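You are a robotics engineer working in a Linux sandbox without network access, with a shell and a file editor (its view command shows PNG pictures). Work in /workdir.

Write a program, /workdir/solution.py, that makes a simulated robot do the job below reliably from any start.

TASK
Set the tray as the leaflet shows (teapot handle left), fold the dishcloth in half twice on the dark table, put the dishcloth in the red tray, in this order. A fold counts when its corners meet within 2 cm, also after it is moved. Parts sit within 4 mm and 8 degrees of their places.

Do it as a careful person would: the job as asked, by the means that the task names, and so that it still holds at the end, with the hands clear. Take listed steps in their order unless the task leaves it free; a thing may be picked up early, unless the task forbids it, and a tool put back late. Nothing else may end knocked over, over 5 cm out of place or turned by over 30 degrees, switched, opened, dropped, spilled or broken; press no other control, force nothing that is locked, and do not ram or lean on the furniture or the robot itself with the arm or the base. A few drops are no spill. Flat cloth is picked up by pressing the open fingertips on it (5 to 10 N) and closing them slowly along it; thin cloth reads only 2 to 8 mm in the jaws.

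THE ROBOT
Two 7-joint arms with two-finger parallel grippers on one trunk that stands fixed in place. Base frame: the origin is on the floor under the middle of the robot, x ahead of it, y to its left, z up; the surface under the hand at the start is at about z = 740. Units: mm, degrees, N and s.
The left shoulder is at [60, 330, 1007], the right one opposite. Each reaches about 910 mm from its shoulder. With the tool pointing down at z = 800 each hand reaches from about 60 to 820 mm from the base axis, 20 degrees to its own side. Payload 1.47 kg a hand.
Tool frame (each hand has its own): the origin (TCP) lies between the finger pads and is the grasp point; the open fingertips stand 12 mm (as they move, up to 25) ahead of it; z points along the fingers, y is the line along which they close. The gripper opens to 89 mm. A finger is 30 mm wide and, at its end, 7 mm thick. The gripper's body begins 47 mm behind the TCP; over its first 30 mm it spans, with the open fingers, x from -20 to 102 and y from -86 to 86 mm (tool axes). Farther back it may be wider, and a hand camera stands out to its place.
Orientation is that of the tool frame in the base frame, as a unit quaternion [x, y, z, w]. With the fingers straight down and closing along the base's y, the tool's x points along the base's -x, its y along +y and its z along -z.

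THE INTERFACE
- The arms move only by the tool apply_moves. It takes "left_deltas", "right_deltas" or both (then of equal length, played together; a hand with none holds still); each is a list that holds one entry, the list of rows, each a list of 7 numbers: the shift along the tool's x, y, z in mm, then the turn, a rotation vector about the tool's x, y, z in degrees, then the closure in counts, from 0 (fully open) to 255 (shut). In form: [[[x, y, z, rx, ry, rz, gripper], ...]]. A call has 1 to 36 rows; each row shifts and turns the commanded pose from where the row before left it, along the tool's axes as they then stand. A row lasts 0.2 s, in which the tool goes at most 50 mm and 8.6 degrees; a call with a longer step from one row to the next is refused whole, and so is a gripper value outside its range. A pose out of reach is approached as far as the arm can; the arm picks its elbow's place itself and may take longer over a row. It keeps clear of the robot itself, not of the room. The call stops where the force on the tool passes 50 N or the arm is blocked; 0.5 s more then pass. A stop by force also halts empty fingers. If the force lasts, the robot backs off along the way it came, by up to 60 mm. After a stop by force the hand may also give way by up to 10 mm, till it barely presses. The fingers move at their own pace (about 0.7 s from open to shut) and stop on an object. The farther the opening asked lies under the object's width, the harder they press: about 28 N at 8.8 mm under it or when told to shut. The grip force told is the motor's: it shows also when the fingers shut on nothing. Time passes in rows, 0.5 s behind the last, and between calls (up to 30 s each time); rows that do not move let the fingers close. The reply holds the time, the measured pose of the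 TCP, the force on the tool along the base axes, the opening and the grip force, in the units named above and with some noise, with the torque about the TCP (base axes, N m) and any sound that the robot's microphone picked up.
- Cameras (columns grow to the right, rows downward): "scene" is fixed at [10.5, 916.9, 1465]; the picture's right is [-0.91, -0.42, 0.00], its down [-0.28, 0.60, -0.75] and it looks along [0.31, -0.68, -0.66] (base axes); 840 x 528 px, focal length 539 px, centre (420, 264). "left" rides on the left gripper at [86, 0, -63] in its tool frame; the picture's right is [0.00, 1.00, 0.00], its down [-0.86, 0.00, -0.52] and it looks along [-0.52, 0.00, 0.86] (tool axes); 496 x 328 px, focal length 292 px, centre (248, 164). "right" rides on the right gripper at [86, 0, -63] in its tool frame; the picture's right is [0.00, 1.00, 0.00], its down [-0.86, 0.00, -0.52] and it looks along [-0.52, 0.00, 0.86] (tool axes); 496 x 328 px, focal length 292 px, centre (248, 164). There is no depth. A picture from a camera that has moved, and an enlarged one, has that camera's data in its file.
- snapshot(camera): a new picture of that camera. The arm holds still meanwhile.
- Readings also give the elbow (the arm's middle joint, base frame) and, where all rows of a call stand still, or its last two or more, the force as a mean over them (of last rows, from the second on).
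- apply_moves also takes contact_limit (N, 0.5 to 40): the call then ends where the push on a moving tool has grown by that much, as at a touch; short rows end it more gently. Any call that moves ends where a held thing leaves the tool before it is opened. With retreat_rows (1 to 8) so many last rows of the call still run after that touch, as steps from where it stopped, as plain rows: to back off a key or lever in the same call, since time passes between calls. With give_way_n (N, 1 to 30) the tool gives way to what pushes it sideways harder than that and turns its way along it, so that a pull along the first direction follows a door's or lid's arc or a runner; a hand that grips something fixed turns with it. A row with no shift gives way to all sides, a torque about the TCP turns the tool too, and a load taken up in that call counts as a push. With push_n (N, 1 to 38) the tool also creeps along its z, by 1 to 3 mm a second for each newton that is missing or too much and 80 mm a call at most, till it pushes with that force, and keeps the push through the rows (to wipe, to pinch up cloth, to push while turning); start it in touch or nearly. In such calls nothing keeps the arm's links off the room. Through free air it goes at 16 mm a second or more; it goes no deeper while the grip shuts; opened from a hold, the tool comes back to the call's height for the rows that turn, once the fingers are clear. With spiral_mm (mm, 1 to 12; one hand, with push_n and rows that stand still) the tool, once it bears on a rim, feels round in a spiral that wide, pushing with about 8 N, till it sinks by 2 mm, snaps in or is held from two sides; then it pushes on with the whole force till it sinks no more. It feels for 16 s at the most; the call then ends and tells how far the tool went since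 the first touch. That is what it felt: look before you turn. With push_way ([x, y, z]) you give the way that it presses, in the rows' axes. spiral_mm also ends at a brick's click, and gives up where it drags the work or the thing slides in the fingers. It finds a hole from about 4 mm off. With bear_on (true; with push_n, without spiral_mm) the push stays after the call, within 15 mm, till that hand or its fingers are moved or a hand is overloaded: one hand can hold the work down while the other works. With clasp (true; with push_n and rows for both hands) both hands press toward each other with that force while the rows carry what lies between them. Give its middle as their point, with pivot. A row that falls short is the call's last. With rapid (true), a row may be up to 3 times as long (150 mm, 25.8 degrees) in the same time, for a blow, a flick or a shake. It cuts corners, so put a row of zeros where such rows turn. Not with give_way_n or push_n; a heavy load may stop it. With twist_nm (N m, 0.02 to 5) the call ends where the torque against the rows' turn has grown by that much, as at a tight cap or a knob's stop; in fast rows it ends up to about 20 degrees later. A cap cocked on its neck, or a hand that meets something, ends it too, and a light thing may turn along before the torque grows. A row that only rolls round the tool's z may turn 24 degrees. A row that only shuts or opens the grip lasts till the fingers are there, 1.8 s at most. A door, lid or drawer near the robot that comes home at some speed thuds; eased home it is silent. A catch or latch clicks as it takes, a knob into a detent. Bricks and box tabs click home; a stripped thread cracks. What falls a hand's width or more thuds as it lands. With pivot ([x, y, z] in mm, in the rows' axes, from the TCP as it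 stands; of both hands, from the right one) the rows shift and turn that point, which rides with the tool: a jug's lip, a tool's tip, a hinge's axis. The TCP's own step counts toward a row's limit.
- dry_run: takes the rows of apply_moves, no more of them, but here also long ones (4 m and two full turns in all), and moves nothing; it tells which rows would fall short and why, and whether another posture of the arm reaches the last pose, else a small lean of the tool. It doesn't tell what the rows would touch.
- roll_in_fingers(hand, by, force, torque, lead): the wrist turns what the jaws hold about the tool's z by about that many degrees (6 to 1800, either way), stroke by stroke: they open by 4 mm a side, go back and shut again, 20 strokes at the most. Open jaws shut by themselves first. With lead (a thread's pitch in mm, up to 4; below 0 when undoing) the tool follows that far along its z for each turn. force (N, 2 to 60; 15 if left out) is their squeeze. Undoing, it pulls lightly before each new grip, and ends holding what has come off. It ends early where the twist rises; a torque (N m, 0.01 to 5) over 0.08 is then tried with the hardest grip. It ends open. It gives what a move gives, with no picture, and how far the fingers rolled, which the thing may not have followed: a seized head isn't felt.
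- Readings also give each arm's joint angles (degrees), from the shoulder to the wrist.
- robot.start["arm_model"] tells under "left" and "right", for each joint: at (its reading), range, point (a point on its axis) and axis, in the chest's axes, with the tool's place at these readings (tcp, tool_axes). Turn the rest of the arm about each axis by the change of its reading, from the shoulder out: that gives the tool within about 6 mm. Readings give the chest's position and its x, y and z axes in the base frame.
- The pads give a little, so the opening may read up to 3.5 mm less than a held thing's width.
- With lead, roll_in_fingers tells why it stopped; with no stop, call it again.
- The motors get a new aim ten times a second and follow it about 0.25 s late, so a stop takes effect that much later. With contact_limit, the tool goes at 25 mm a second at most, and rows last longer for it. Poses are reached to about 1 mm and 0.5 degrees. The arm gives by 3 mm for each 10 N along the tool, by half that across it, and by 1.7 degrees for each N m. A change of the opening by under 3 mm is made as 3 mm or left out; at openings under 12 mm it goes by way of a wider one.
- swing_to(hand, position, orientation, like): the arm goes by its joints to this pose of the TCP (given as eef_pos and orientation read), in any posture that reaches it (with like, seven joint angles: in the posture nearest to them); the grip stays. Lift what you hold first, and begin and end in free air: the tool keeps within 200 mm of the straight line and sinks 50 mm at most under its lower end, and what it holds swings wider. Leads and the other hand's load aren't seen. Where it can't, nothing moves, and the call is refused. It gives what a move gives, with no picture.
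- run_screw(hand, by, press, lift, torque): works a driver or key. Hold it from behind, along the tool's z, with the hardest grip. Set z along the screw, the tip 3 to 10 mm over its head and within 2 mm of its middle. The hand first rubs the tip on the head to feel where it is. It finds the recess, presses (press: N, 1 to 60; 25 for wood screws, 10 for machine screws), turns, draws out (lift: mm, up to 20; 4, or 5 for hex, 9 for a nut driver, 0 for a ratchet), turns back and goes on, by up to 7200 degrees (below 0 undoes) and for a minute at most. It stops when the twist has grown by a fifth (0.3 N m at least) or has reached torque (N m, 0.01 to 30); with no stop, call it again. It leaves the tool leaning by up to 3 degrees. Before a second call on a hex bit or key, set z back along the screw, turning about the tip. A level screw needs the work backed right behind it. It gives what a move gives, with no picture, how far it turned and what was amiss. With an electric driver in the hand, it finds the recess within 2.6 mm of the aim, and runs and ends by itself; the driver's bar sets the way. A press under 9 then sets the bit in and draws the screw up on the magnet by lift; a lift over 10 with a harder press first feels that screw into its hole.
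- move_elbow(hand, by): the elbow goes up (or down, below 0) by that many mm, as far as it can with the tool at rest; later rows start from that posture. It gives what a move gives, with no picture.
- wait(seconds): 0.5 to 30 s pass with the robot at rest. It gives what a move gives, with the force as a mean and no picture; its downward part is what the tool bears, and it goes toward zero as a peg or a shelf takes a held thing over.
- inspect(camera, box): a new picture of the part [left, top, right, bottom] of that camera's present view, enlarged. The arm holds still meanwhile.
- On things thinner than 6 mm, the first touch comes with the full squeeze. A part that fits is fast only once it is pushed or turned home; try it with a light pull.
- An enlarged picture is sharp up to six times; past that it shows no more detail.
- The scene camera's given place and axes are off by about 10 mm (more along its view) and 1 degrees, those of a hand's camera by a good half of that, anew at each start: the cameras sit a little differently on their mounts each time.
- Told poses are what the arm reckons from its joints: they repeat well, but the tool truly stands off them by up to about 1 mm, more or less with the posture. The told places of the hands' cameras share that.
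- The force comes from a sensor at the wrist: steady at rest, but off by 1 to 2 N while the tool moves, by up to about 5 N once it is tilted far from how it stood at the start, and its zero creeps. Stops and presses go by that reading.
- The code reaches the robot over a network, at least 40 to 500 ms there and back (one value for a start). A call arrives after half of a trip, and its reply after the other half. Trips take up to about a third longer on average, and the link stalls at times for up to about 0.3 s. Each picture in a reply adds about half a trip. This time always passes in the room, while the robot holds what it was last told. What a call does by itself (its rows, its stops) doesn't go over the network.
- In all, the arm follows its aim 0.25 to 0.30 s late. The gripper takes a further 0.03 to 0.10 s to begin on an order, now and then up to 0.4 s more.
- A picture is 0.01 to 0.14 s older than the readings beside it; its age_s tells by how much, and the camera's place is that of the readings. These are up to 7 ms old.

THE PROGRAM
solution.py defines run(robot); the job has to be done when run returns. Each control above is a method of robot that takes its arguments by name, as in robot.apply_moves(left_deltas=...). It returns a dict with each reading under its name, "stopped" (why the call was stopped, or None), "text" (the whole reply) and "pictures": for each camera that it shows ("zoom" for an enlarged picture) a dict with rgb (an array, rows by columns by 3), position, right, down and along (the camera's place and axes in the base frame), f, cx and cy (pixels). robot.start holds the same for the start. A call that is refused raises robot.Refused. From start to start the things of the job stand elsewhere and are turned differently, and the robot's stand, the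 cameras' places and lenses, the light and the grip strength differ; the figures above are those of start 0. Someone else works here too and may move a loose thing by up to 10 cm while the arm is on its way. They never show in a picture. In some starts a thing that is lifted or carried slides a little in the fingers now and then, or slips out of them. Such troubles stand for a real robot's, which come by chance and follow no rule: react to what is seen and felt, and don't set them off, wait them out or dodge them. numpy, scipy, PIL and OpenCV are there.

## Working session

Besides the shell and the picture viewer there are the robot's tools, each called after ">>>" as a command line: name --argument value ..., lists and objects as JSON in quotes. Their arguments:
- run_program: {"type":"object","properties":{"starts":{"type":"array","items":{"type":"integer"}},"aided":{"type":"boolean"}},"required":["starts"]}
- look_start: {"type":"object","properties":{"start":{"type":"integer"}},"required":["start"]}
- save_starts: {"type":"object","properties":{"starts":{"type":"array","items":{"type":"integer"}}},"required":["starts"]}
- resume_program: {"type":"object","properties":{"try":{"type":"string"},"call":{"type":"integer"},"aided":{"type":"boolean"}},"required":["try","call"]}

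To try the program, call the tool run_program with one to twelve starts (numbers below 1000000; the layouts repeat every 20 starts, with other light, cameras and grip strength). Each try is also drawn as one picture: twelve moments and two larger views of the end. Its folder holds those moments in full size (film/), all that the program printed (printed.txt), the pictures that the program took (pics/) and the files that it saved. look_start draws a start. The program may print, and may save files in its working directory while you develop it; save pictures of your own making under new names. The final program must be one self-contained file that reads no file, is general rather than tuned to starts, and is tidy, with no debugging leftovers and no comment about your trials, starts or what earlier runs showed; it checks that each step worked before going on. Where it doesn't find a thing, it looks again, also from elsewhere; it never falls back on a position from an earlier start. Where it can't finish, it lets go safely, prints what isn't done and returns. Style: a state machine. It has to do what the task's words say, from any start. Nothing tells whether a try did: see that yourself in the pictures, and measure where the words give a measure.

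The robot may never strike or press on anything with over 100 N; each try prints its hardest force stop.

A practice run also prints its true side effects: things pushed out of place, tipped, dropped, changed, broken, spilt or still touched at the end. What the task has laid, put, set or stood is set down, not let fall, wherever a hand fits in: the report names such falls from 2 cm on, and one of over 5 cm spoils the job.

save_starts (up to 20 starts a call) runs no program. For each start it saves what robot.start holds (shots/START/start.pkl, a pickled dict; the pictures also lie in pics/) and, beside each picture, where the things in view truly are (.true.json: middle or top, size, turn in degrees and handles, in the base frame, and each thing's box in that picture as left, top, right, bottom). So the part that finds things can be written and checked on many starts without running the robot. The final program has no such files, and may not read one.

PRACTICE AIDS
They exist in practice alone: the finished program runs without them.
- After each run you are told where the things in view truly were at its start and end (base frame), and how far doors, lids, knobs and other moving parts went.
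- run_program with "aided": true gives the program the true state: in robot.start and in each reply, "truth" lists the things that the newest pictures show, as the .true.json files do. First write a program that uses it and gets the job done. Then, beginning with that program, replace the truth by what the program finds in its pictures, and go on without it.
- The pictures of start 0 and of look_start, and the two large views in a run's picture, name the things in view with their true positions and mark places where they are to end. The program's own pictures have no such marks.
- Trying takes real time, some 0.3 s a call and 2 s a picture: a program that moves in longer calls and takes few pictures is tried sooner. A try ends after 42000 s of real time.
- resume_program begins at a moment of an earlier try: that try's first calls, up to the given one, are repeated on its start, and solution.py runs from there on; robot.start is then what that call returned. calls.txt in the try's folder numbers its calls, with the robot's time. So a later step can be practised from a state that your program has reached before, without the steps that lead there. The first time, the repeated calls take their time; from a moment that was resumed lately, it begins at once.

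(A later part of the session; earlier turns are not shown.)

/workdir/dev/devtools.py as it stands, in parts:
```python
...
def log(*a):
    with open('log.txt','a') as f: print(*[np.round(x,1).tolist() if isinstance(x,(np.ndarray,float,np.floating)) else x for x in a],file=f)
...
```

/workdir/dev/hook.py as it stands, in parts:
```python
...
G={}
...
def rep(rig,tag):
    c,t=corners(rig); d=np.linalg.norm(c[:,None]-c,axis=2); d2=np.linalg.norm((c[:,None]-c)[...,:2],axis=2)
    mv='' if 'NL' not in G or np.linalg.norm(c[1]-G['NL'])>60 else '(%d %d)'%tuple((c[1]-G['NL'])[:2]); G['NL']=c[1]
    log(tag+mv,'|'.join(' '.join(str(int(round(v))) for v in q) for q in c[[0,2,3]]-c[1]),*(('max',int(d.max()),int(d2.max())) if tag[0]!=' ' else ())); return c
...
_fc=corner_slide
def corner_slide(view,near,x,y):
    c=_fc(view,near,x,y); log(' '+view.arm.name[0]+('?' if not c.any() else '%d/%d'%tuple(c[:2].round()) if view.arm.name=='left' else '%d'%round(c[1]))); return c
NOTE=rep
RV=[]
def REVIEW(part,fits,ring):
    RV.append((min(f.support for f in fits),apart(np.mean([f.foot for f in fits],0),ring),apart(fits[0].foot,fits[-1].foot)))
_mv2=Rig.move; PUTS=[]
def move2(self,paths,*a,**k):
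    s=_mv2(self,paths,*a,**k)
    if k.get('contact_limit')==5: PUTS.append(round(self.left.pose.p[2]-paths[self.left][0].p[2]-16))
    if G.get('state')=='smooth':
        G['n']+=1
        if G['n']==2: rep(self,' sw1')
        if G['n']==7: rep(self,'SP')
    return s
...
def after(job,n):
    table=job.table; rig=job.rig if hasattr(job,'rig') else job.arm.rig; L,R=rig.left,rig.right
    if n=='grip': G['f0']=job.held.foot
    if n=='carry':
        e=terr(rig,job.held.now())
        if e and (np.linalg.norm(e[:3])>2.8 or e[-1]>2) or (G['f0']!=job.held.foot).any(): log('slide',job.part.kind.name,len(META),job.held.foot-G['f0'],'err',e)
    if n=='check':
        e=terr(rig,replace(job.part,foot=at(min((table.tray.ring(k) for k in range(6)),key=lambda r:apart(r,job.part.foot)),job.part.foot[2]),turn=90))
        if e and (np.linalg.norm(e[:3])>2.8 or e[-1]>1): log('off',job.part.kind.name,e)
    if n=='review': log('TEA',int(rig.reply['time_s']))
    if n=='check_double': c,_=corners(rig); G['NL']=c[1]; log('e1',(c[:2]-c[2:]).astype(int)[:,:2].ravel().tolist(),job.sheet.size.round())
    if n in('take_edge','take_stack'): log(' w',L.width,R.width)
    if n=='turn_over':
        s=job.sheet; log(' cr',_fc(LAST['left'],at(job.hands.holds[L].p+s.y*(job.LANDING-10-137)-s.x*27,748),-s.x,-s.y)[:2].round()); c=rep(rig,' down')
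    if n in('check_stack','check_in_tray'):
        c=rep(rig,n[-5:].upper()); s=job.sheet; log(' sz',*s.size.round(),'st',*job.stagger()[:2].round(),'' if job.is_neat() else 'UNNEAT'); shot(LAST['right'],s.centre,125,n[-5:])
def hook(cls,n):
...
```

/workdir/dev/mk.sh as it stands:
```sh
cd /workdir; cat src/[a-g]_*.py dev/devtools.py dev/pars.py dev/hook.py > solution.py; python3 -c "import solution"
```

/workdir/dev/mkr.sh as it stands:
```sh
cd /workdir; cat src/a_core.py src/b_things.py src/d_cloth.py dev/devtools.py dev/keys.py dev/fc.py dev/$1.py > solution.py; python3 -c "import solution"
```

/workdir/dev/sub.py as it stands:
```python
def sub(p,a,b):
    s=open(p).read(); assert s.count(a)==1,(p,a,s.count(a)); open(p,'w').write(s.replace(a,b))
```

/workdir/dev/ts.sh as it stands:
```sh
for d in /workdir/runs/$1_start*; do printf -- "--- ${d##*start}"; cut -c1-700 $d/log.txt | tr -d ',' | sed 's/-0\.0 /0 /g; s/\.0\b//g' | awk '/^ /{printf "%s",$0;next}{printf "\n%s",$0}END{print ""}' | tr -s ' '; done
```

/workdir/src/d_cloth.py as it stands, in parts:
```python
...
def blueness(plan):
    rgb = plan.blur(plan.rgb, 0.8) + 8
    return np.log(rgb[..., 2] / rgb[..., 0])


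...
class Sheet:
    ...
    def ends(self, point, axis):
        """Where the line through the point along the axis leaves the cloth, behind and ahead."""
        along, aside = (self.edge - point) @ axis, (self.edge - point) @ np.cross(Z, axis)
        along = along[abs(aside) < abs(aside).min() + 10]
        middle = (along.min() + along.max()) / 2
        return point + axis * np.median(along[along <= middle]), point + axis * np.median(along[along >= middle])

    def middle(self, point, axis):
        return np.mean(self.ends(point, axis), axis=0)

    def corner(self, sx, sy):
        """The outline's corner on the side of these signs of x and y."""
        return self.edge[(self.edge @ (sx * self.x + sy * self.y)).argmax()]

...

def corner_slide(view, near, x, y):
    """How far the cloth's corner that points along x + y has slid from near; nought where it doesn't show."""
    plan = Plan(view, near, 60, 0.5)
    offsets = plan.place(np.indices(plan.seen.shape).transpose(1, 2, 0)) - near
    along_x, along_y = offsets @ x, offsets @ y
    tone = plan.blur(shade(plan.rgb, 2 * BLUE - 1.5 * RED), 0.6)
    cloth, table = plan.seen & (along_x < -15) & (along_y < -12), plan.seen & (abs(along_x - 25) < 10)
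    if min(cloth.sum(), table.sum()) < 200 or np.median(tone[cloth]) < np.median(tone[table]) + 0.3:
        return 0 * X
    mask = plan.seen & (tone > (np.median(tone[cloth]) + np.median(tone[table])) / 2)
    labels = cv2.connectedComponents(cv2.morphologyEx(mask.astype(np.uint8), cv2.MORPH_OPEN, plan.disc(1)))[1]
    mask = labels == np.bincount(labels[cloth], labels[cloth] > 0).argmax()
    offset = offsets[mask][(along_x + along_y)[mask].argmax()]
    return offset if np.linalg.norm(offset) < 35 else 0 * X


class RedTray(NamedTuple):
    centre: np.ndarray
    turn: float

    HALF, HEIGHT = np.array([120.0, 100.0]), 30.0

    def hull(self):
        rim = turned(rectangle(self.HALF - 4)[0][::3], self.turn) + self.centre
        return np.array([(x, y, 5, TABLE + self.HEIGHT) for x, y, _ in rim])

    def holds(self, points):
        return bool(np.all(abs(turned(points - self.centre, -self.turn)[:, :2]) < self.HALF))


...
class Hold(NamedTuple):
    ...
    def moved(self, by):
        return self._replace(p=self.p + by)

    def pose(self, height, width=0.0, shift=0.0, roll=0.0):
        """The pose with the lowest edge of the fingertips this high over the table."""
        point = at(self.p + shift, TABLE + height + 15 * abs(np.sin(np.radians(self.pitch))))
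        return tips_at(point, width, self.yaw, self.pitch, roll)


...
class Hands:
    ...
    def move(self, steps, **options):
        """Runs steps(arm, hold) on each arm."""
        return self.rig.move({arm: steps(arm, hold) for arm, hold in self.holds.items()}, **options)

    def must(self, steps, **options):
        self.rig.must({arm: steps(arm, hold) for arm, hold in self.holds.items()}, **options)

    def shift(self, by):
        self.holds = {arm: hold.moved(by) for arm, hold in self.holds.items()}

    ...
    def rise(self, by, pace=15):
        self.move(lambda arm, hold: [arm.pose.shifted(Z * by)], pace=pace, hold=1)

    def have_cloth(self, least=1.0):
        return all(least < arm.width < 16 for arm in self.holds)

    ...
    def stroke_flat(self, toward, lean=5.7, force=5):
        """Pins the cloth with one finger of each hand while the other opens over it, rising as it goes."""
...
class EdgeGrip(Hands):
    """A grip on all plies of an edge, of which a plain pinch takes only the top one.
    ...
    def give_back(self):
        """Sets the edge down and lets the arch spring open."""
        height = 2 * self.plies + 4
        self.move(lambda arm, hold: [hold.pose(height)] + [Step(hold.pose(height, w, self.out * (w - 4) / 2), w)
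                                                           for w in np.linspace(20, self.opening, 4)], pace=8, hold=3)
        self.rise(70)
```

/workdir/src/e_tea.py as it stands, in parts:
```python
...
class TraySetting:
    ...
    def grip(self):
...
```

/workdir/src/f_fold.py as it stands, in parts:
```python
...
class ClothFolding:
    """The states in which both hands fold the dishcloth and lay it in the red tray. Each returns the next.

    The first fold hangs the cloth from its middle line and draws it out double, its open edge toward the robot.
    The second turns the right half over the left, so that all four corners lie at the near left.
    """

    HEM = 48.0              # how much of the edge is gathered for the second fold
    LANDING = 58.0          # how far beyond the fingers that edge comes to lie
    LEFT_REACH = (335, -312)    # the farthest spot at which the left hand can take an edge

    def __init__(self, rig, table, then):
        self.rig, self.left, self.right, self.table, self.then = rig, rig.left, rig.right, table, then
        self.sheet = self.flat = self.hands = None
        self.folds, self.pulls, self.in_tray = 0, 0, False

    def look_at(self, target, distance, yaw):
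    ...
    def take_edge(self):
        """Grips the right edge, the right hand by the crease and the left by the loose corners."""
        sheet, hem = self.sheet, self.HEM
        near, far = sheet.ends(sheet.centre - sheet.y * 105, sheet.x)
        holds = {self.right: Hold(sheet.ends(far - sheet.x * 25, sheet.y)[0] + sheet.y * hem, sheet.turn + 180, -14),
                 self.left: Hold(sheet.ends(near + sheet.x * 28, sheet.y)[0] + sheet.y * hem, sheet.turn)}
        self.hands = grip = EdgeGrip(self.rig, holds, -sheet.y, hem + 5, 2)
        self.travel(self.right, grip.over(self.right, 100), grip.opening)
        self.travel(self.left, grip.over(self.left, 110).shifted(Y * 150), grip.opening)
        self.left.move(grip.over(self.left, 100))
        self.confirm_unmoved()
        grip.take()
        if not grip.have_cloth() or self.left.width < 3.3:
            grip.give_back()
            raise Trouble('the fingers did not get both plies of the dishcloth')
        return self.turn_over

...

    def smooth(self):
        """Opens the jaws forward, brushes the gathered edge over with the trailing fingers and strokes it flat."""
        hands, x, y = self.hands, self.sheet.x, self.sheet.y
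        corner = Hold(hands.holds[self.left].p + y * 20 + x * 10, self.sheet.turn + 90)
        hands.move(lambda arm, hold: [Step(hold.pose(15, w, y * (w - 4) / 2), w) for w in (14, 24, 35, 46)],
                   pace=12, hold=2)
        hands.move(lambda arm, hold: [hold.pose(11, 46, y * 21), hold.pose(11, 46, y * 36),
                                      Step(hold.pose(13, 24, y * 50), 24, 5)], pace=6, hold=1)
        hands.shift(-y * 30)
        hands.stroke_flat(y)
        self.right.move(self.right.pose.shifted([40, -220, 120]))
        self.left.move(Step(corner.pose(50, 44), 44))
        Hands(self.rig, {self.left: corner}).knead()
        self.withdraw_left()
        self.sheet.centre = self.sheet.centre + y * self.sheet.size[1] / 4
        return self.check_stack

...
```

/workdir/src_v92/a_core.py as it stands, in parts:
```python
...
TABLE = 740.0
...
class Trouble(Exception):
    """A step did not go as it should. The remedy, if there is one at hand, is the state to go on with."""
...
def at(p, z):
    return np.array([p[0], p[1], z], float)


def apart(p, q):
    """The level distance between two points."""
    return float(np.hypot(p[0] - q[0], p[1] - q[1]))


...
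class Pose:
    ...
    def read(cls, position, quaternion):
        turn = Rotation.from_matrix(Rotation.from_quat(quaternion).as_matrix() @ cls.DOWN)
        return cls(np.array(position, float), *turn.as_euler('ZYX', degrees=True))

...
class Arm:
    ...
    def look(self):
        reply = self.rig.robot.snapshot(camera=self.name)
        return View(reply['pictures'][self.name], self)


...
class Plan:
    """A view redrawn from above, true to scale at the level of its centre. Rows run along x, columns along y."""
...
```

View /workdir/dev/a.png

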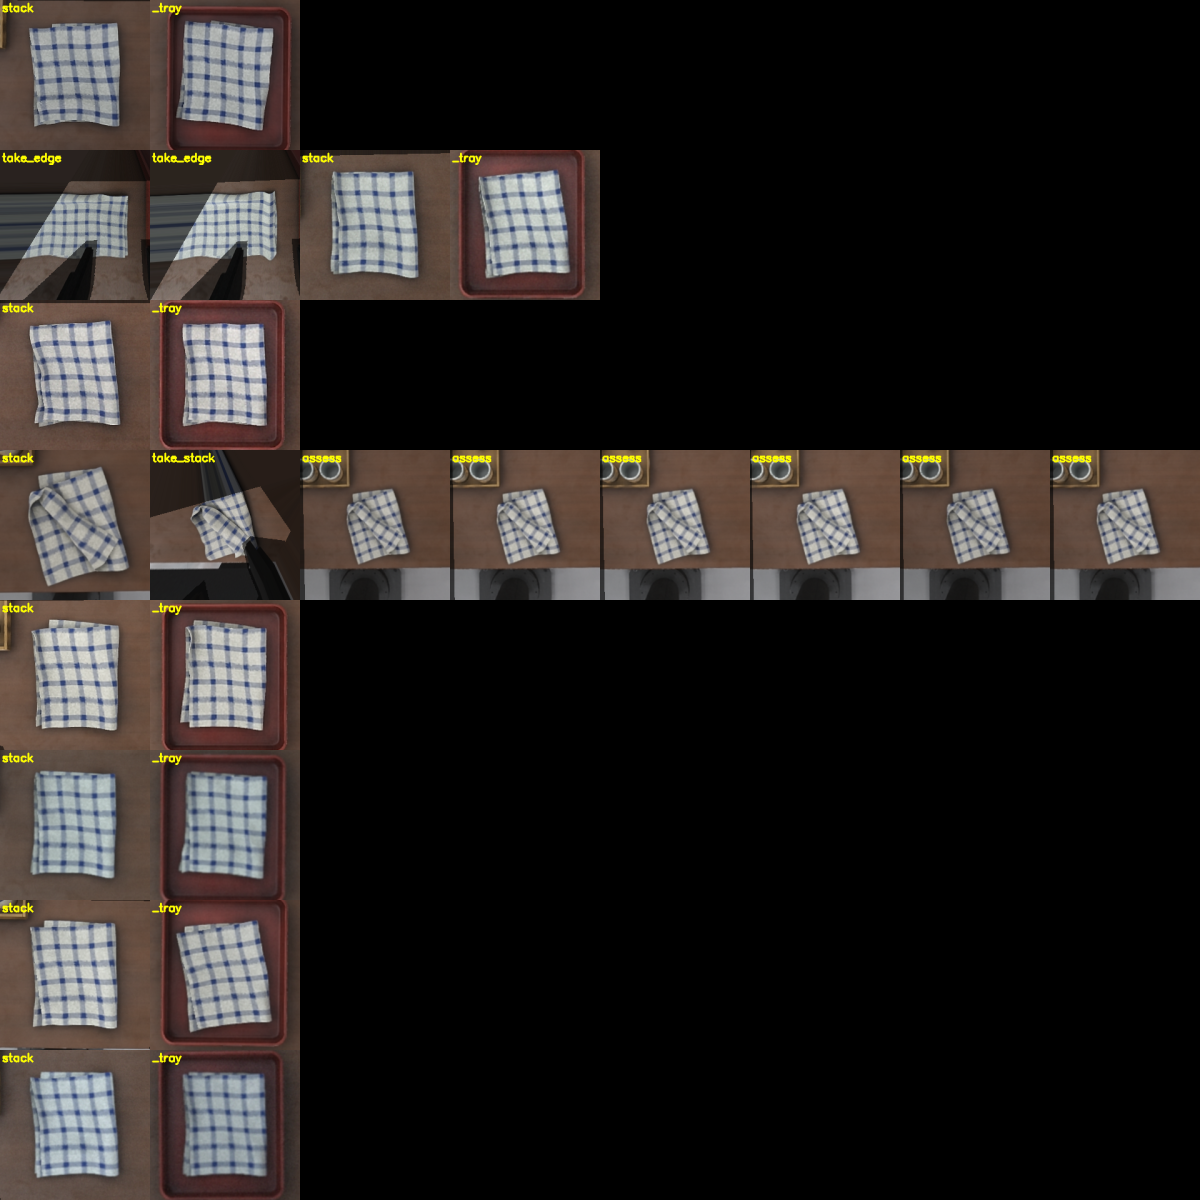

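```bash
cd /workdir; python3 - <<'E'
exec(open('dev/sub.py').read())
s=open('src/f_fold.py').read(); i=s.index('        if not grip.have_cloth() or'); j=s.index('    def smooth')
s=s[:i]+'''        if grip.have_cloth() and self.left.width > 3.3:
            grip.must(lambda arm, hold: [hold.pose(25, 0, sheet.y * 15), hold.pose(48, 0, sheet.y * 45)], pace=12, hold=2)
            if cloth_share(self.left.look(), holds[self.left].p - sheet.y * 12, holds[self.left].p + sheet.y * 85) < 0.1:
                return self.turn_over
            grip.move(lambda arm, hold: [hold.pose(25, 0, sheet.y * 15)], pace=12)
        grip.give_back()
        raise Trouble('the fingers did not get both plies of the dishcloth')

    def turn_over(self):
        """Carries the edge over the left half, which slides a little meanwhile.

        Each hand aims by its corner of that half, and holds back if its end of the crease rolls past the middle.
        """
        sheet, hands, x, y = self.sheet, self.hands, self.sheet.x, self.sheet.y
        half = apart(*sheet.ends(sheet.centre, y)) / 2
        hands.holds = {arm: hold._replace(p=sheet.ends(hold.p, y)[1] - y * self.LANDING)
                       for arm, hold in hands.holds.items()}
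        corners = {self.left: sheet.corner(-1, 1), self.right: sheet.corner(1, 1)}
        short = dict.fromkeys(corners, 17.0)
        hands.must(lambda arm, hold: [hold.pose(48, 0, -y * short[arm])], pace=12, hold=2)
        for _ in range(4):
            for arm, outward, leeway in ((self.left, -x, 3), (self.right, x, 10)):
                view = arm.look()
                slide = corner_slide(view, corners[arm], outward, y)
                corners[arm] = corners[arm] + slide
                hands.holds[arm] = hands.holds[arm].moved(y * (slide @ y))
                if arm is self.left:
                    hands.shift(x * (slide @ x))
                past = corner_slide(view, at(corners[arm] - y * half, TABLE + 8), outward, -y) @ y
                short[arm] = np.clip(short[arm] + np.clip(past - leeway, -7, 4), 0, 18)
            hands.must(lambda arm, hold: [hold.pose(48, 0, -y * short[arm])], pace=8, hold=2)
        hands.holds = {arm: hold.moved(y * (10 - short[arm])) for arm, hold in hands.holds.items()}
        hands.must(lambda arm, hold: [hold.pose(15)], pace=8, hold=1)
        return self.smooth

'''+s[j:]
open('src/f_fold.py','w').write(s)
sub('src/f_fold.py','HEM = 48.0','HEM = 46.5'); sub('src/f_fold.py','LANDING = 58.0','LANDING = 56.0'); sub('src/f_fold.py','hem + 5, 2)','hem + 7, 2)')
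sub('src/d_cloth.py','''class RedTray(''','''def cloth_share(view, spot, sample):
    """How much of the table round the spot has the colour that the cloth has round the sample."""
    here, there = (Plan(view, p, 30) for p in (spot, sample))
    white = np.percentile(blueness(there)[there.seen], 25)
    return float(np.mean(blueness(here)[here.seen] > white - 0.18))


class RedTray(''')
sub('src/d_cloth.py','''        """Sets the edge down and lets the arch spring open."""''','''        """Sets the edge down, lets the arch spring open and strokes it flat."""''')
sub('src/d_cloth.py','''        self.rise(70)''','''        self.shift(-self.out * 30)
        self.stroke_flat(self.out, lean=4)''')
s=open('dev/hook.py').read(); i=s.index('def corner_slide'); j=s.index('NOTE=rep')
s=s[:i]+'''CS=[]
def corner_slide(view,near,x,y):
    c=_fc(view,near,x,y); CS.append(c); return c
_cs=cloth_share
def cloth_share(view,*a):
    c=_cs(view,*a); log(' w',view.arm.width,view.arm.rig.right.width,'sh',int(100*c)); return c
_gb=EdgeGrip.give_back
def gb(self):
    log(' BAD',self.rig.left.width,self.rig.right.width); self.rig.left.look('bad'); self.rig.right.look('bad'); _gb(self)
EdgeGrip.give_back=gb
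'''+s[j:]
i=s.index("        s=job.sheet; log(' cr'"); j=s.index('\n',i)
s=s[:i]+"        k=np.array(CS[-16:]); log(' cr',*k[1::4,1].round(),'/',*k[3::4,1].round()); rep(rig,' down')"+s[j:]
s=s.replace("if n in('take_edge','take_stack'): log(' w',L.width,R.width)","").replace("        if G['n']==2: rep(self,' sw1')\n","").replace("rep(self,'SP')","rep(self,' SP')")
open('dev/hook.py','w').write(s)
E
sh dev/mk.sh
```

```text
(no output)
```

>>> run_program --starts '[155,162,163,167,168,169,170,171]' --aided true

```text
start 155: the program ran to its end; ended at 576 s after 286 calls; force stops 0; side effects: none; picture: runs/101_start155/film.png
truly, at the start (base frame, mm): clay teapot middle [361.0, 380.0, 772.0], turned 1.0 degrees; tea strainer middle [326.0, 255.0, 758.0], turned 90.0 degrees; teapot lid middle [287.0, 166.0, 756.0], turned 92.0 degrees; caddy lid middle [401.0, 169.0, 750.0], turned 104.0 degrees; tasting cup middle [461.0, 614.0, 765.0], turned -47.0 degrees; tasting cup middle [621.0, 515.0, 765.0], turned 72.0 degrees; tasting cup middle [395.0, 517.0, 765.0], turned 165.0 degrees; tasting cup middle [562.0, 624.0, 765.0], turned 100.0 degrees; dishcloth middle [487.0, -35.0, 741.0], its own corners [[323.0, 120.0, 741.0], [302.0, -152.0, 741.0], [644.0, -184.0, 741.0], [664.0, 89.0, 742.0]], 100% lying open; dark table top [580.0, 100.0, 740.0], turned -90.0 degrees; towel basket top [450.0, -300.0, 745.0], turned -90.0 degrees; bamboo tea tray middle [535.0, 325.0, 748.0], turned -90.0 degrees; red tray middle [450.0, -300.0, 755.0], turned -90.0 degrees
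truly, at the end (base frame, mm): clay teapot middle [581.0, 373.0, 780.0], turned -179.0 degrees; teapot lid middle [570.0, 346.0, 823.0], turned 132.0 degrees; green tea caddy middle [576.0, 238.0, 783.0], turned 59.0 degrees; caddy lid middle [576.0, 238.0, 814.0], turned 104.0 degrees; tasting cup middle [484.0, 357.0, 773.0], turned 44.0 degrees; tasting cup middle [483.0, 294.0, 773.0], turned -138.0 degrees; tasting cup middle [482.0, 229.0, 773.0], turned 125.0 degrees; tasting cup middle [483.0, 421.0, 773.0], turned 160.0 degrees; dishcloth middle [453.0, -302.0, 749.0], its own corners [[371.0, -230.0, 748.0], [370.0, -237.0, 755.0], [375.0, -245.0, 755.0], [379.0, -236.0, 746.0]], 27% lying open; dark table top [580.0, 100.0, 740.0], turned -90.0 degrees; towel basket top [450.0, -300.0, 745.0], turned -90.0 degrees; bamboo tea tray middle [535.0, 325.0, 748.0], turned -90.0 degrees; red tray middle [450.0, -300.0, 755.0], turned -90.0 degrees; tea tray leaflet middle [782.0, 252.0, 873.0], turned -87.0 degrees
Done.

start 162: the program ran to its end; ended at 676 s after 317 calls; force stops 0; side effects: none; picture: runs/101_start162/film.png
truly, at the start (base frame, mm): clay teapot middle [375.0, 211.0, 772.0], turned -2.0 degrees; tea strainer middle [344.0, 62.0, 758.0], turned 84.0 degrees; teapot lid middle [353.0, -33.0, 756.0], turned 116.0 degrees; green tea caddy middle [441.0, 55.0, 775.0], turned 96.0 degrees; caddy lid middle [507.0, -53.0, 750.0], turned 87.0 degrees; tasting cup middle [590.0, 319.0, 765.0], turned 133.0 degrees; tasting cup middle [591.0, 432.0, 765.0], turned -9.0 degrees; tasting cup middle [502.0, 367.0, 765.0], turned 27.0 degrees; tasting cup middle [339.0, 375.0, 765.0], turned -117.0 degrees; dishcloth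 middle [491.0, -248.0, 741.0], its own corners [[317.0, -104.0, 741.0], [314.0, -377.0, 741.0], [657.0, -386.0, 741.0], [660.0, -112.0, 742.0]], 100% lying open; dark table top [630.0, -100.0, 740.0], turned -90.0 degrees; towel basket top [500.0, -500.0, 745.0], turned -90.0 degrees; bamboo tea tray middle [585.0, 125.0, 748.0], turned -90.0 degrees; red tray middle [500.0, -500.0, 755.0], turned -90.0 degrees; tea tray leaflet middle [826.0, 163.0, 873.0], turned -94.0 degrees
truly, at the end (base frame, mm): clay teapot middle [633.0, 171.0, 780.0], turned 179.0 degrees; teapot lid middle [619.0, 145.0, 823.0], turned -174.0 degrees; tasting cup middle [532.0, 30.0, 773.0], turned 102.0 degrees; tasting cup middle [533.0, 158.0, 773.0], turned -69.0 degrees; tasting cup middle [532.0, 93.0, 773.0], turned -83.0 degrees; tasting cup middle [533.0, 221.0, 773.0], turned -37.0 degrees; dishcloth middle [494.0, -503.0, 749.0], its own corners [[401.0, -452.0, 748.0], [412.0, -423.0, 747.0], [406.0, -457.0, 752.0], [414.0, -453.0, 746.0]], 30% lying open; towel basket top [500.0, -500.0, 745.0], turned -90.0 degrees; red tray middle [500.0, -500.0, 755.0], turned -90.0 degrees; red end cap middle [500.0, 685.0, 753.0], turned 90.0 degrees; orange offer flag middle [580.0, 700.0, 773.0], turned -90.0 degrees; red end cap middle [500.0, 740.0, 753.0], turned 90.0 degrees; bamboo tea tray middle [585.0, 125.0, 748.0], turned -90.0 degrees
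take_edge: the fingers did not get both plies of the dishcloth
Not done: the second fold's corners do not meet.

start 163: the program ran to its end; ended at 608 s after 309 calls; force stops 0; side effects: none; picture: runs/101_start163/film.png
truly, at the start (base frame, mm): clay teapot middle [342.0, 243.0, 772.0], turned 0.0 degrees; tea strainer middle [280.0, 109.0, 758.0], turned 87.0 degrees; teapot lid middle [292.0, 17.0, 756.0], turned 76.0 degrees; green tea caddy middle [379.0, 102.0, 775.0], turned -90.0 degrees; caddy lid middle [397.0, 20.0, 750.0], turned 89.0 degrees; tasting cup middle [560.0, 429.0, 765.0], turned 93.0 degrees; tasting cup middle [354.0, 486.0, 765.0], turned -78.0 degrees; tasting cup middle [367.0, 405.0, 765.0], turned -51.0 degrees; tasting cup middle [637.0, 383.0, 765.0], turned -152.0 degrees; dishcloth middle [498.0, -189.0, 741.0], its own corners [[325.0, -43.0, 741.0], [320.0, -317.0, 741.0], [663.0, -329.0, 741.0], [668.0, -55.0, 742.0]], 100% lying open; dark table top [580.0, -50.0, 740.0], turned -90.0 degrees; towel basket top [450.0, -450.0, 745.0], turned -90.0 degrees; bamboo tea tray middle [535.0, 175.0, 748.0], turned -90.0 degrees
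truly, at the end (base frame, mm): clay teapot middle [582.0, 221.0, 780.0], turned 179.0 degrees; teapot lid middle [568.0, 194.0, 823.0], turned 157.0 degrees; green tea caddy middle [575.0, 87.0, 783.0], turned -91.0 degrees; caddy lid middle [575.0, 87.0, 814.0], turned 78.0 degrees; tasting cup middle [483.0, 207.0, 773.0], turned 32.0 degrees; tasting cup middle [482.0, 270.0, 773.0], turned -18.0 degrees; tasting cup middle [483.0, 143.0, 773.0], turned 158.0 degrees; tasting cup middle [482.0, 79.0, 773.0], turned 23.0 degrees; dishcloth middle [453.0, -451.0, 749.0], its own corners [[370.0, -381.0, 748.0], [374.0, -385.0, 756.0], [373.0, -394.0, 756.0], [381.0, -386.0, 746.0]], 26% lying open; dark table top [580.0, -50.0, 740.0], turned -90.0 degrees; towel basket top [450.0, -450.0, 745.0], turned -90.0 degrees; red tray middle [450.0, -450.0, 755.0], turned -90.0 degrees; bamboo tea tray middle [535.0, 175.0, 748.0], turned -90.0 degrees; red end cap middle [450.0, 735.0, 753.0], turned 90.0 degrees
carry: a move did not get through (stopped in row 20 (left hand): the held thing left the tool; the commanded pose is now the measured one)
Done.

start 167: the program ran to its end; ended at 552 s after 287 calls; force stops 0; side effects: none; picture: runs/101_start167/film.png
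truly, at the start (base frame, mm): clay teapot middle [389.0, 343.0, 772.0], turned -6.0 degrees; tea strainer middle [338.0, 209.0, 758.0], turned 98.0 degrees; teapot lid middle [331.0, 126.0, 756.0], turned 94.0 degrees; green tea caddy middle [435.0, 198.0, 775.0], turned 83.0 degrees; caddy lid middle [452.0, 122.0, 750.0], turned 83.0 degrees; tasting cup middle [645.0, 488.0, 765.0], turned 62.0 degrees; tasting cup middle [624.0, 588.0, 765.0], turned 146.0 degrees; tasting cup middle [429.0, 483.0, 765.0], turned -67.0 degrees; tasting cup middle [451.0, 575.0, 765.0], turned -150.0 degrees; dishcloth middle [532.0, -87.0, 741.0], its own corners [[365.0, 66.0, 741.0], [349.0, -206.0, 741.0], [691.0, -233.0, 741.0], [707.0, 41.0, 742.0]], 100% lying open; dark table top [630.0, 50.0, 740.0], turned -90.0 degrees; towel basket top [500.0, -350.0, 745.0], turned -90.0 degrees; bamboo tea tray middle [585.0, 275.0, 748.0], turned -90.0 degrees; red tray middle [500.0, -350.0, 755.0], turned -90.0 degrees
truly, at the end (base frame, mm): clay teapot middle [630.0, 322.0, 780.0], turned -177.0 degrees; teapot lid middle [619.0, 294.0, 823.0], turned -165.0 degrees; green tea caddy middle [625.0, 186.0, 783.0], turned 63.0 degrees; tasting cup middle [533.0, 244.0, 773.0], turned -98.0 degrees; tasting cup middle [534.0, 371.0, 773.0], turned -114.0 degrees; tasting cup middle [532.0, 179.0, 773.0], turned -99.0 degrees; tasting cup middle [533.0, 308.0, 773.0], turned -50.0 degrees; dishcloth middle [491.0, -345.0, 751.0], its own corners [[398.0, -294.0, 748.0], [406.0, -278.0, 754.0], [399.0, -314.0, 755.0], [405.0, -295.0, 746.0]], 29% lying open; dark table top [630.0, 50.0, 740.0], turned -90.0 degrees; towel basket top [500.0, -350.0, 745.0], turned -90.0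 degrees; red tray middle [500.0, -350.0, 755.0], turned -90.0 degrees; bamboo tea tray middle [585.0, 275.0, 748.0], turned -90.0 degrees
Done.

start 168: the program ran to its end; ended at 499 s after 284 calls; force stops 0; side effects: none; picture: runs/101_start168/film.png
truly, at the start (base frame, mm): clay teapot middle [324.0, 327.0, 772.0], turned -3.0 degrees; tea strainer middle [302.0, 192.0, 758.0], turned 75.0 degrees; teapot lid middle [299.0, 106.0, 756.0], turned 96.0 degrees; green tea caddy middle [401.0, 210.0, 775.0], turned 91.0 degrees; caddy lid middle [417.0, 93.0, 750.0], turned -84.0 degrees; tasting cup middle [323.0, 465.0, 765.0], turned 72.0 degrees; tasting cup middle [492.0, 542.0, 765.0], turned -27.0 degrees; tasting cup middle [629.0, 555.0, 765.0], turned 134.0 degrees; tasting cup middle [429.0, 456.0, 765.0], turned -8.0 degrees; dishcloth middle [425.0, -88.0, 741.0], its own corners [[251.0, 57.0, 741.0], [248.0, -217.0, 741.0], [591.0, -227.0, 741.0], [594.0, 47.0, 742.0]], 100% lying open; dark table top [580.0, 50.0, 740.0], turned -90.0 degrees; towel basket top [450.0, -350.0, 745.0], turned -90.0 degrees; bamboo tea tray middle [535.0, 275.0, 748.0], turned -90.0 degrees; tea tray leaflet middle [762.0, 263.0, 873.0], turned -84.0 degrees
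truly, at the end (base frame, mm): clay teapot middle [581.0, 321.0, 780.0], turned 179.0 degrees; teapot lid middle [569.0, 296.0, 823.0], turned 135.0 degrees; green tea caddy middle [575.0, 188.0, 783.0], turned 71.0 degrees; caddy lid middle [575.0, 188.0, 814.0], turned -114.0 degrees; tasting cup middle [482.0, 244.0, 773.0], turned -77.0 degrees; tasting cup middle [482.0, 308.0, 773.0], turned 73.0 degrees; tasting cup middle [483.0, 372.0, 773.0], turned 145.0 degrees; tasting cup middle [483.0, 180.0, 773.0], turned -48.0 degrees; dishcloth middle [453.0, -358.0, 749.0], its own corners [[369.0, -283.0, 747.0], [378.0, -283.0, 755.0], [369.0, -311.0, 754.0], [382.0, -287.0, 746.0]], 27% lying open; dark table top [580.0, 50.0, 740.0], turned -90.0 degrees; towel basket top [450.0, -350.0, 745.0], turned -90.0 degrees; red tray middle [450.0, -350.0, 755.0], turned -90.0 degrees; bamboo tea tray middle [535.0, 275.0, 748.0], turned -90.0 degrees; tea tray leaflet middle [762.0, 263.0, 873.0], turned -84.0 degrees
Not done: the second fold's corners do not meet.

start 169: the program ran to its end; ended at 529 s after 279 calls; force stops 0; side effects: none; picture: runs/101_start169/film.png
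truly, at the start (base frame, mm): clay teapot middle [340.0, 283.0, 772.0], turned -3.0 degrees; tea strainer middle [321.0, 150.0, 758.0], turned 110.0 degrees; teapot lid middle [314.0, 62.0, 756.0], turned 93.0 degrees; green tea caddy middle [405.0, 152.0, 775.0], turned 87.0 degrees; caddy lid middle [400.0, 65.0, 750.0], turned 94.0 degrees; tasting cup middle [390.0, 400.0, 765.0], turned 94.0 degrees; tasting cup middle [598.0, 442.0, 765.0], turned -101.0 degrees; tasting cup middle [514.0, 423.0, 765.0], turned -13.0 degrees; tasting cup middle [469.0, 545.0, 765.0], turned -31.0 degrees; dishcloth middle [436.0, -135.0, 741.0], its own corners [[254.0, 0.0, 741.0], [266.0, -274.0, 741.0], [609.0, -264.0, 741.0], [597.0, 9.0, 742.0]], 100% lying open; dark table top [580.0, 0.0, 740.0], turned -90.0 degrees; towel basket top [450.0, -400.0, 745.0], turned -90.0 degrees; bamboo tea tray middle [535.0, 225.0, 748.0], turned -90.0 degrees; red tray middle [450.0, -400.0, 755.0], turned -90.0 degrees
truly, at the end (base frame, mm): tasting cup middle [483.0, 130.0, 773.0], turned 51.0 degrees; dishcloth middle [453.0, -400.0, 749.0], its own corners [[369.0, -327.0, 748.0], [379.0, -327.0, 751.0], [380.0, -340.0, 751.0], [376.0, -335.0, 746.0]], 27% lying open; dark table top [580.0, 0.0, 740.0], turned -90.0 degrees; towel basket top [450.0, -400.0, 745.0], turned -90.0 degrees; red tray middle [450.0, -400.0, 755.0], turned -90.0 degrees; bamboo tea tray middle [535.0, 225.0, 748.0], turned -90.0 degrees
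Done.

start 170: the program ran to its end; ended at 714 s after 332 calls; force stops 0; side effects: none; picture: runs/101_start170/film.png
truly, at the start (base frame, mm): clay teapot middle [274.0, 381.0, 772.0], turned -10.0 degrees; tea strainer middle [231.0, 251.0, 758.0], turned 99.0 degrees; teapot lid middle [244.0, 170.0, 756.0], turned 87.0 degrees; green tea caddy middle [549.0, 506.0, 775.0], turned -78.0 degrees; caddy lid middle [341.0, 224.0, 750.0], turned 95.0 degrees; tasting cup middle [314.0, 514.0, 765.0], turned -79.0 degrees; tasting cup middle [650.0, 605.0, 765.0], turned -61.0 degrees; tasting cup middle [459.0, 543.0, 765.0], turned 46.0 degrees; tasting cup middle [344.0, 623.0, 765.0], turned 60.0 degrees; dishcloth middle [428.0, -33.0, 741.0], its own corners [[243.0, 98.0, 741.0], [261.0, -175.0, 741.0], [604.0, -158.0, 741.0], [586.0, 115.0, 742.0]], 100% lying open; dark table top [530.0, 100.0, 740.0], turned -90.0 degrees; towel basket top [400.0, -300.0, 745.0], turned -90.0 degrees; bamboo tea tray middle [485.0, 325.0, 748.0], turned -90.0 degrees; tea tray leaflet middle [721.0, 326.0, 873.0], turned -96.0 degrees; red end cap middle [400.0, 885.0, 753.0], turned 90.0 degrees; red tray middle [400.0, -300.0, 755.0], turned -90.0 degrees
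truly, at the end (base frame, mm): clay teapot middle [532.0, 372.0, 780.0], turned -180.0 degrees; tea strainer middle [521.0, 345.0, 796.0], turned 118.0 degrees; teapot lid middle [521.0, 345.0, 823.0], turned 128.0 degrees; green tea caddy middle [526.0, 237.0, 783.0], turned -89.0 degrees; caddy lid middle [526.0, 236.0, 814.0], turned 104.0 degrees; tasting cup middle [433.0, 229.0, 773.0], turned -139.0 degrees; tasting cup middle [434.0, 422.0, 773.0], turned -62.0 degrees; tasting cup middle [433.0, 293.0, 773.0], turned -83.0 degrees; tasting cup middle [432.0, 358.0, 773.0], turned 140.0 degrees; dishcloth middle [389.0, -8.0, 742.0], its own corners [[325.0, 148.0, 741.0], [304.0, -124.0, 742.0], [307.0, -151.0, 741.0], [304.0, 121.0, 741.0]], 56% lying open; dark table top [530.0, 100.0, 740.0], turned -90.0 degrees; towel basket top [400.0, -300.0, 745.0], turned -90.0 degrees; bamboo tea tray middle [485.0, 325.0, 748.0], turned -90.0 degrees; red tray middle [400.0, -300.0, 755.0], turned -90.0 degrees; tea tray leaflet middle [721.0, 326.0, 873.0], turned -96.0 degrees
take_edge: the dishcloth is not where it was
take_edge: the dishcloth is not where it was
take_edge: the dishcloth is not where it was
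take_edge: the dishcloth is not where it was
take_edge: the dishcloth is not where it was
take_edge: the dishcloth is not where it was
take_edge: the dishcloth is not where it was
Not done: the second fold's corners do not meet; the dishcloth is not in the red tray.

start 171: the program ran to its end; ended at 507 s after 287 calls; force stops 0; side effects: none; picture: runs/101_start171/film.png
truly, at the start (base frame, mm): clay teapot middle [415.0, 356.0, 772.0], turned -3.0 degrees; tea strainer middle [331.0, 190.0, 758.0], turned 95.0 degrees; teapot lid middle [345.0, 109.0, 756.0], turned 84.0 degrees; green tea caddy middle [442.0, 223.0, 775.0], turned 100.0 degrees; caddy lid middle [576.0, 94.0, 750.0], turned 160.0 degrees; tasting cup middle [613.0, 477.0, 765.0], turned -10.0 degrees; tasting cup middle [518.0, 539.0, 765.0], turned 152.0 degrees; tasting cup middle [681.0, 586.0, 765.0], turned -40.0 degrees; tasting cup middle [411.0, 516.0, 765.0], turned 85.0 degrees; dishcloth middle [469.0, -90.0, 741.0], its own corners [[296.0, 56.0, 741.0], [292.0, -218.0, 741.0], [634.0, -228.0, 741.0], [638.0, 45.0, 742.0]], 100% lying open; dark table top [630.0, 50.0, 740.0], turned -90.0 degrees; towel basket top [500.0, -350.0, 745.0], turned -90.0 degrees; bamboo tea tray middle [585.0, 275.0, 748.0], turned -90.0 degrees
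truly, at the end (base frame, mm): dishcloth middle [508.0, -356.0, 750.0], its own corners [[386.0, -314.0, 752.0], [459.0, -289.0, 757.0], [456.0, -308.0, 756.0], [398.0, -306.0, 746.0]], 32% lying open; towel basket top [500.0, -350.0, 745.0], turned -90.0 degrees; red tray middle [500.0, -350.0, 755.0], turned -90.0 degrees; bamboo tea tray middle [585.0, 275.0, 748.0], turned -90.0 degrees
Not done: the second fold's corners do not meet.
```

```bash
cd /workdir; sh dev/ts.sh 101
```

```text
--- 155
TEA 339
e1 [-8 3 -10 6] [174 282] w 6.5 11.5 sh 0 cr -22 -12 -7 -6 / -8 0 4 10 down(0 6) 0 -51 15|6 -51 11|11 -5 -2 SP(1 0) -4 -7 12|0 -17 13|10 -5 -2
STACK(0 -1) -3 -5 6|1 -14 5|10 -4 -2 max 15 14 sz 175 139 st -3 10 
_TRAY -1 -7 7|4 -15 7|8 -6 -2 max 17 15 sz 171 138 st -2 13 
--- 162
TEA 349
e1 [-11 7 -11 8] [180 289] BAD 3.3 3
TROUBLE take_edge the fingers did not get both plies of the dishcloth 475 pic 70 70.3 69.9 [179.6 288.7]
e1 [-9 -2 -15 3] [182 279] w 11.5 3.7 sh 5 cr -4 6 8 10 / -4 -2 4 8 down(7 -3) 12 -72 16|21 -75 7|14 -3 -1 SP(8 24) 17 21 4|9 -8 15|15 -5 -1
STACK(2 0) 17 21 4|8 -8 15|14 -5 -1 max 32 30 sz 177 159 st 11 23 UNNEAT
_TRAY 11 29 -1|5 -5 4|13 -1 -2 max 34 34 sz 174 163 st 8 31 UNNEAT
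--- 163
TROUBLE carry a move did not get through (stopped in row 20 (left hand): the held thing left the tool; t 99 pic 17 48 88.8 [-0.3 -0.2 0 0]
TEA 376
e1 [-2 2 -11 4] [176 282] w 5.2 12.8 sh 0 cr -12 -7 -4 -2 / -7 -2 5 6 down(0 2) 6 -50 20|8 -50 15|14 -2 -1 SP(-3 -1) 5 -7 13|5 -12 12|14 -2 -1
STACK(1 -1) 4 -4 10|5 -11 9|13 -2 -1 max 15 13 sz 176 141 st -2 6 
_TRAY 4 -4 8|3 -13 8|11 -5 -2 max 15 13 sz 172 138 st -1 9 
--- 167
slide caddy 28 [0 0 3.7] err [0.2 1 0.3 1]
TEA 324
e1 [2 1 -8 2] [180 287] w 6.8 3.5 sh 0 cr -16 -2 -1 -1 / 0 0 1 4 down(8 7) 9 -51 16|7 -51 13|8 -4 -2 SP(-6 -4) 10 6 13|5 -10 15|9 -3 -1
STACK(4 0) 11 10 8|6 -7 10|9 -2 -1 max 17 17 sz 180 150 st 4 15 
_TRAY 8 16 6|1 -20 7|7 -1 -2 max 36 36 sz 176 159 st 9 3 
--- 168
TEA 288
e1 [-5 2 -9 4] [176 283] w 6.5 4.7 sh 0 cr -14 -9 -6 -3 / -6 0 -2 -0 down(-4 1) 9 -52 22|13 -52 13|10 -3 -1 SP(1 0) 14 -2 13|12 -16 14|10 -3 -1
STACK(0 -1) 15 3 5|12 -12 4|11 -3 -1 max 17 16 sz 175 142 st -10 12 
_TRAY 9 0 8|0 -28 7|13 -4 -1 max 29 29 sz 172 146 st 2 24 UNNEAT
--- 169
TEA 304
e1 [-6 3 -10 4] [177 285] w 5.9 3.6 sh 0 cr -6 -1 0 0 / -1 -1 9 11 down(3 -4) 5 -51 18|14 -51 12|10 -3 -2 SP(0 -1) 8 3 14|14 -11 14|10 -3 -1
STACK(0 0) 8 6 9|14 -8 5|10 -4 -1 max 16 16 sz 177 147 st -4 15 
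_TRAY 10 0 3|11 -13 3|7 -8 -2 max 17 17 sz 173 143 st -7 12 
--- 170
TEA 329
e1 [-3 27 21 27] [186 307]
TROUBLE take_edge the dishcloth is not where it was 420 pic 69 53.3 53.6 [186.5 306.8]
e1 [-3 27 21 27] [186 306]
TROUBLE take_edge the dishcloth is not where it was 467 pic 75 53.6 53.6 [186.2 306]
e1 [-3 27 21 27] [187 307]
TROUBLE take_edge the dishcloth is not where it was 516 pic 81 54.1 54.1 [187 306.8]
e1 [-3 27 21 27] [187 306]
TROUBLE take_edge the dishcloth is not where it was 564 pic 87 53.6 53.6 [186.5 306.1]
e1 [-3 27 21 27] [187 307]
TROUBLE take_edge the dishcloth is not where it was 609 pic 93 53.6 52.8 [186.9 306.9]
e1 [-3 27 21 27] [186 307]
TROUBLE take_edge the dishcloth is not where it was 657 pic 99 53.6 53.6 [186.2 306.8]
e1 [-3 27 21 27] [186 306]
TROUBLE take_edge the dishcloth is not where it was 704 pic 105 53.6 53.6 [186.2 306]
--- 171
TEA 283
e1 [-8 2 -12 4] [177 283] w 6.5 4 sh 0 cr -4 -2 4 4 / -1 -2 4 6 down(9 -3) 1 -63 16|13 -63 12|12 -2 -2 SP(-6 0) 19 16 10|27 0 18|12 -2 -1
STACK 80 -19 11|79 -44 13|11 -5 -2 max 91 90 sz 186 121 st -35 27 UNNEAT
_TRAY 73 25 5|70 6 4|12 8 -6 max 77 77 sz 217 163 st -20 6 UNNEAT
```

```bash
cd /workdir; wc -l src/*; ls dev; ls runs | tail -20
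```

```text
  358 src/a_core.py
  195 src/b_things.py
  215 src/c_sight.py
  307 src/d_cloth.py
  365 src/e_tea.py
  314 src/f_fold.py
   30 src/g_run.py
 1784 total
a.png
b.png
c1.py
c2.py
cal9.pkl
callno.py
cl.py
cmp.py
cr.py
devtools.py
e1.py
e10.py
e11.py
e12.py
e2.py
e3.py
e4.py
e5.py
e6.py
e7.py
e8.py
e9.py
f1.py
f10.py
f11.py
f12.py
f13.py
f14.py
f15.py
f16.py
f2.py
f2p.py
f3.py
f4.py
f5.py
f6.py
f7.py
f8.py
f9.py
fc.py
g1.py
g2.py
g3.py
h0.py
h1.py
h2.py
h3.py
hem.py
hook.py
keys.py
lab.py
lay.pkl
lib0.py
m0.png
m1.png
m2.png
m3.png
meta.py
mk.sh
mkr.py
mkr.sh
mkt.sh
mkx.sh
mont.py
pars.py
plan.py
pp.py
prof.py
r1.py
r2.py
r3.py
rd138.py
rd140.py
rd143.py
rd144.py
rd153.py
rd155.py
rd156.py
rd157.py
rd159.py
rdata.py
rel.sh
side.py
sub.py
sum.sh
t1.py
t2.py
t3.py
t4.py
t5.py
t6.py
tmp
ts.sh
v1.py
v10.py
v11.py
v12.py
v13.py
v14.py
v15.py
v16.py
v17.py
v18.py
v2.py
v3.py
v4.py
v5.py
v6.py
v7.py
v8.py
v9.py
vis0.py
vt.py
x0.py
x1.py
x2.py
xx.sh
zr.py
zs.py
zz.py
096_start156
097_start156
098_start140
099_start153
100_start155
100_start157
100_start161
100_start162
100_start163
100_start164
100_start165
100_start166
101_start155
101_start162
101_start163
101_start167
101_start168
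101_start169
101_start170
101_start171
```

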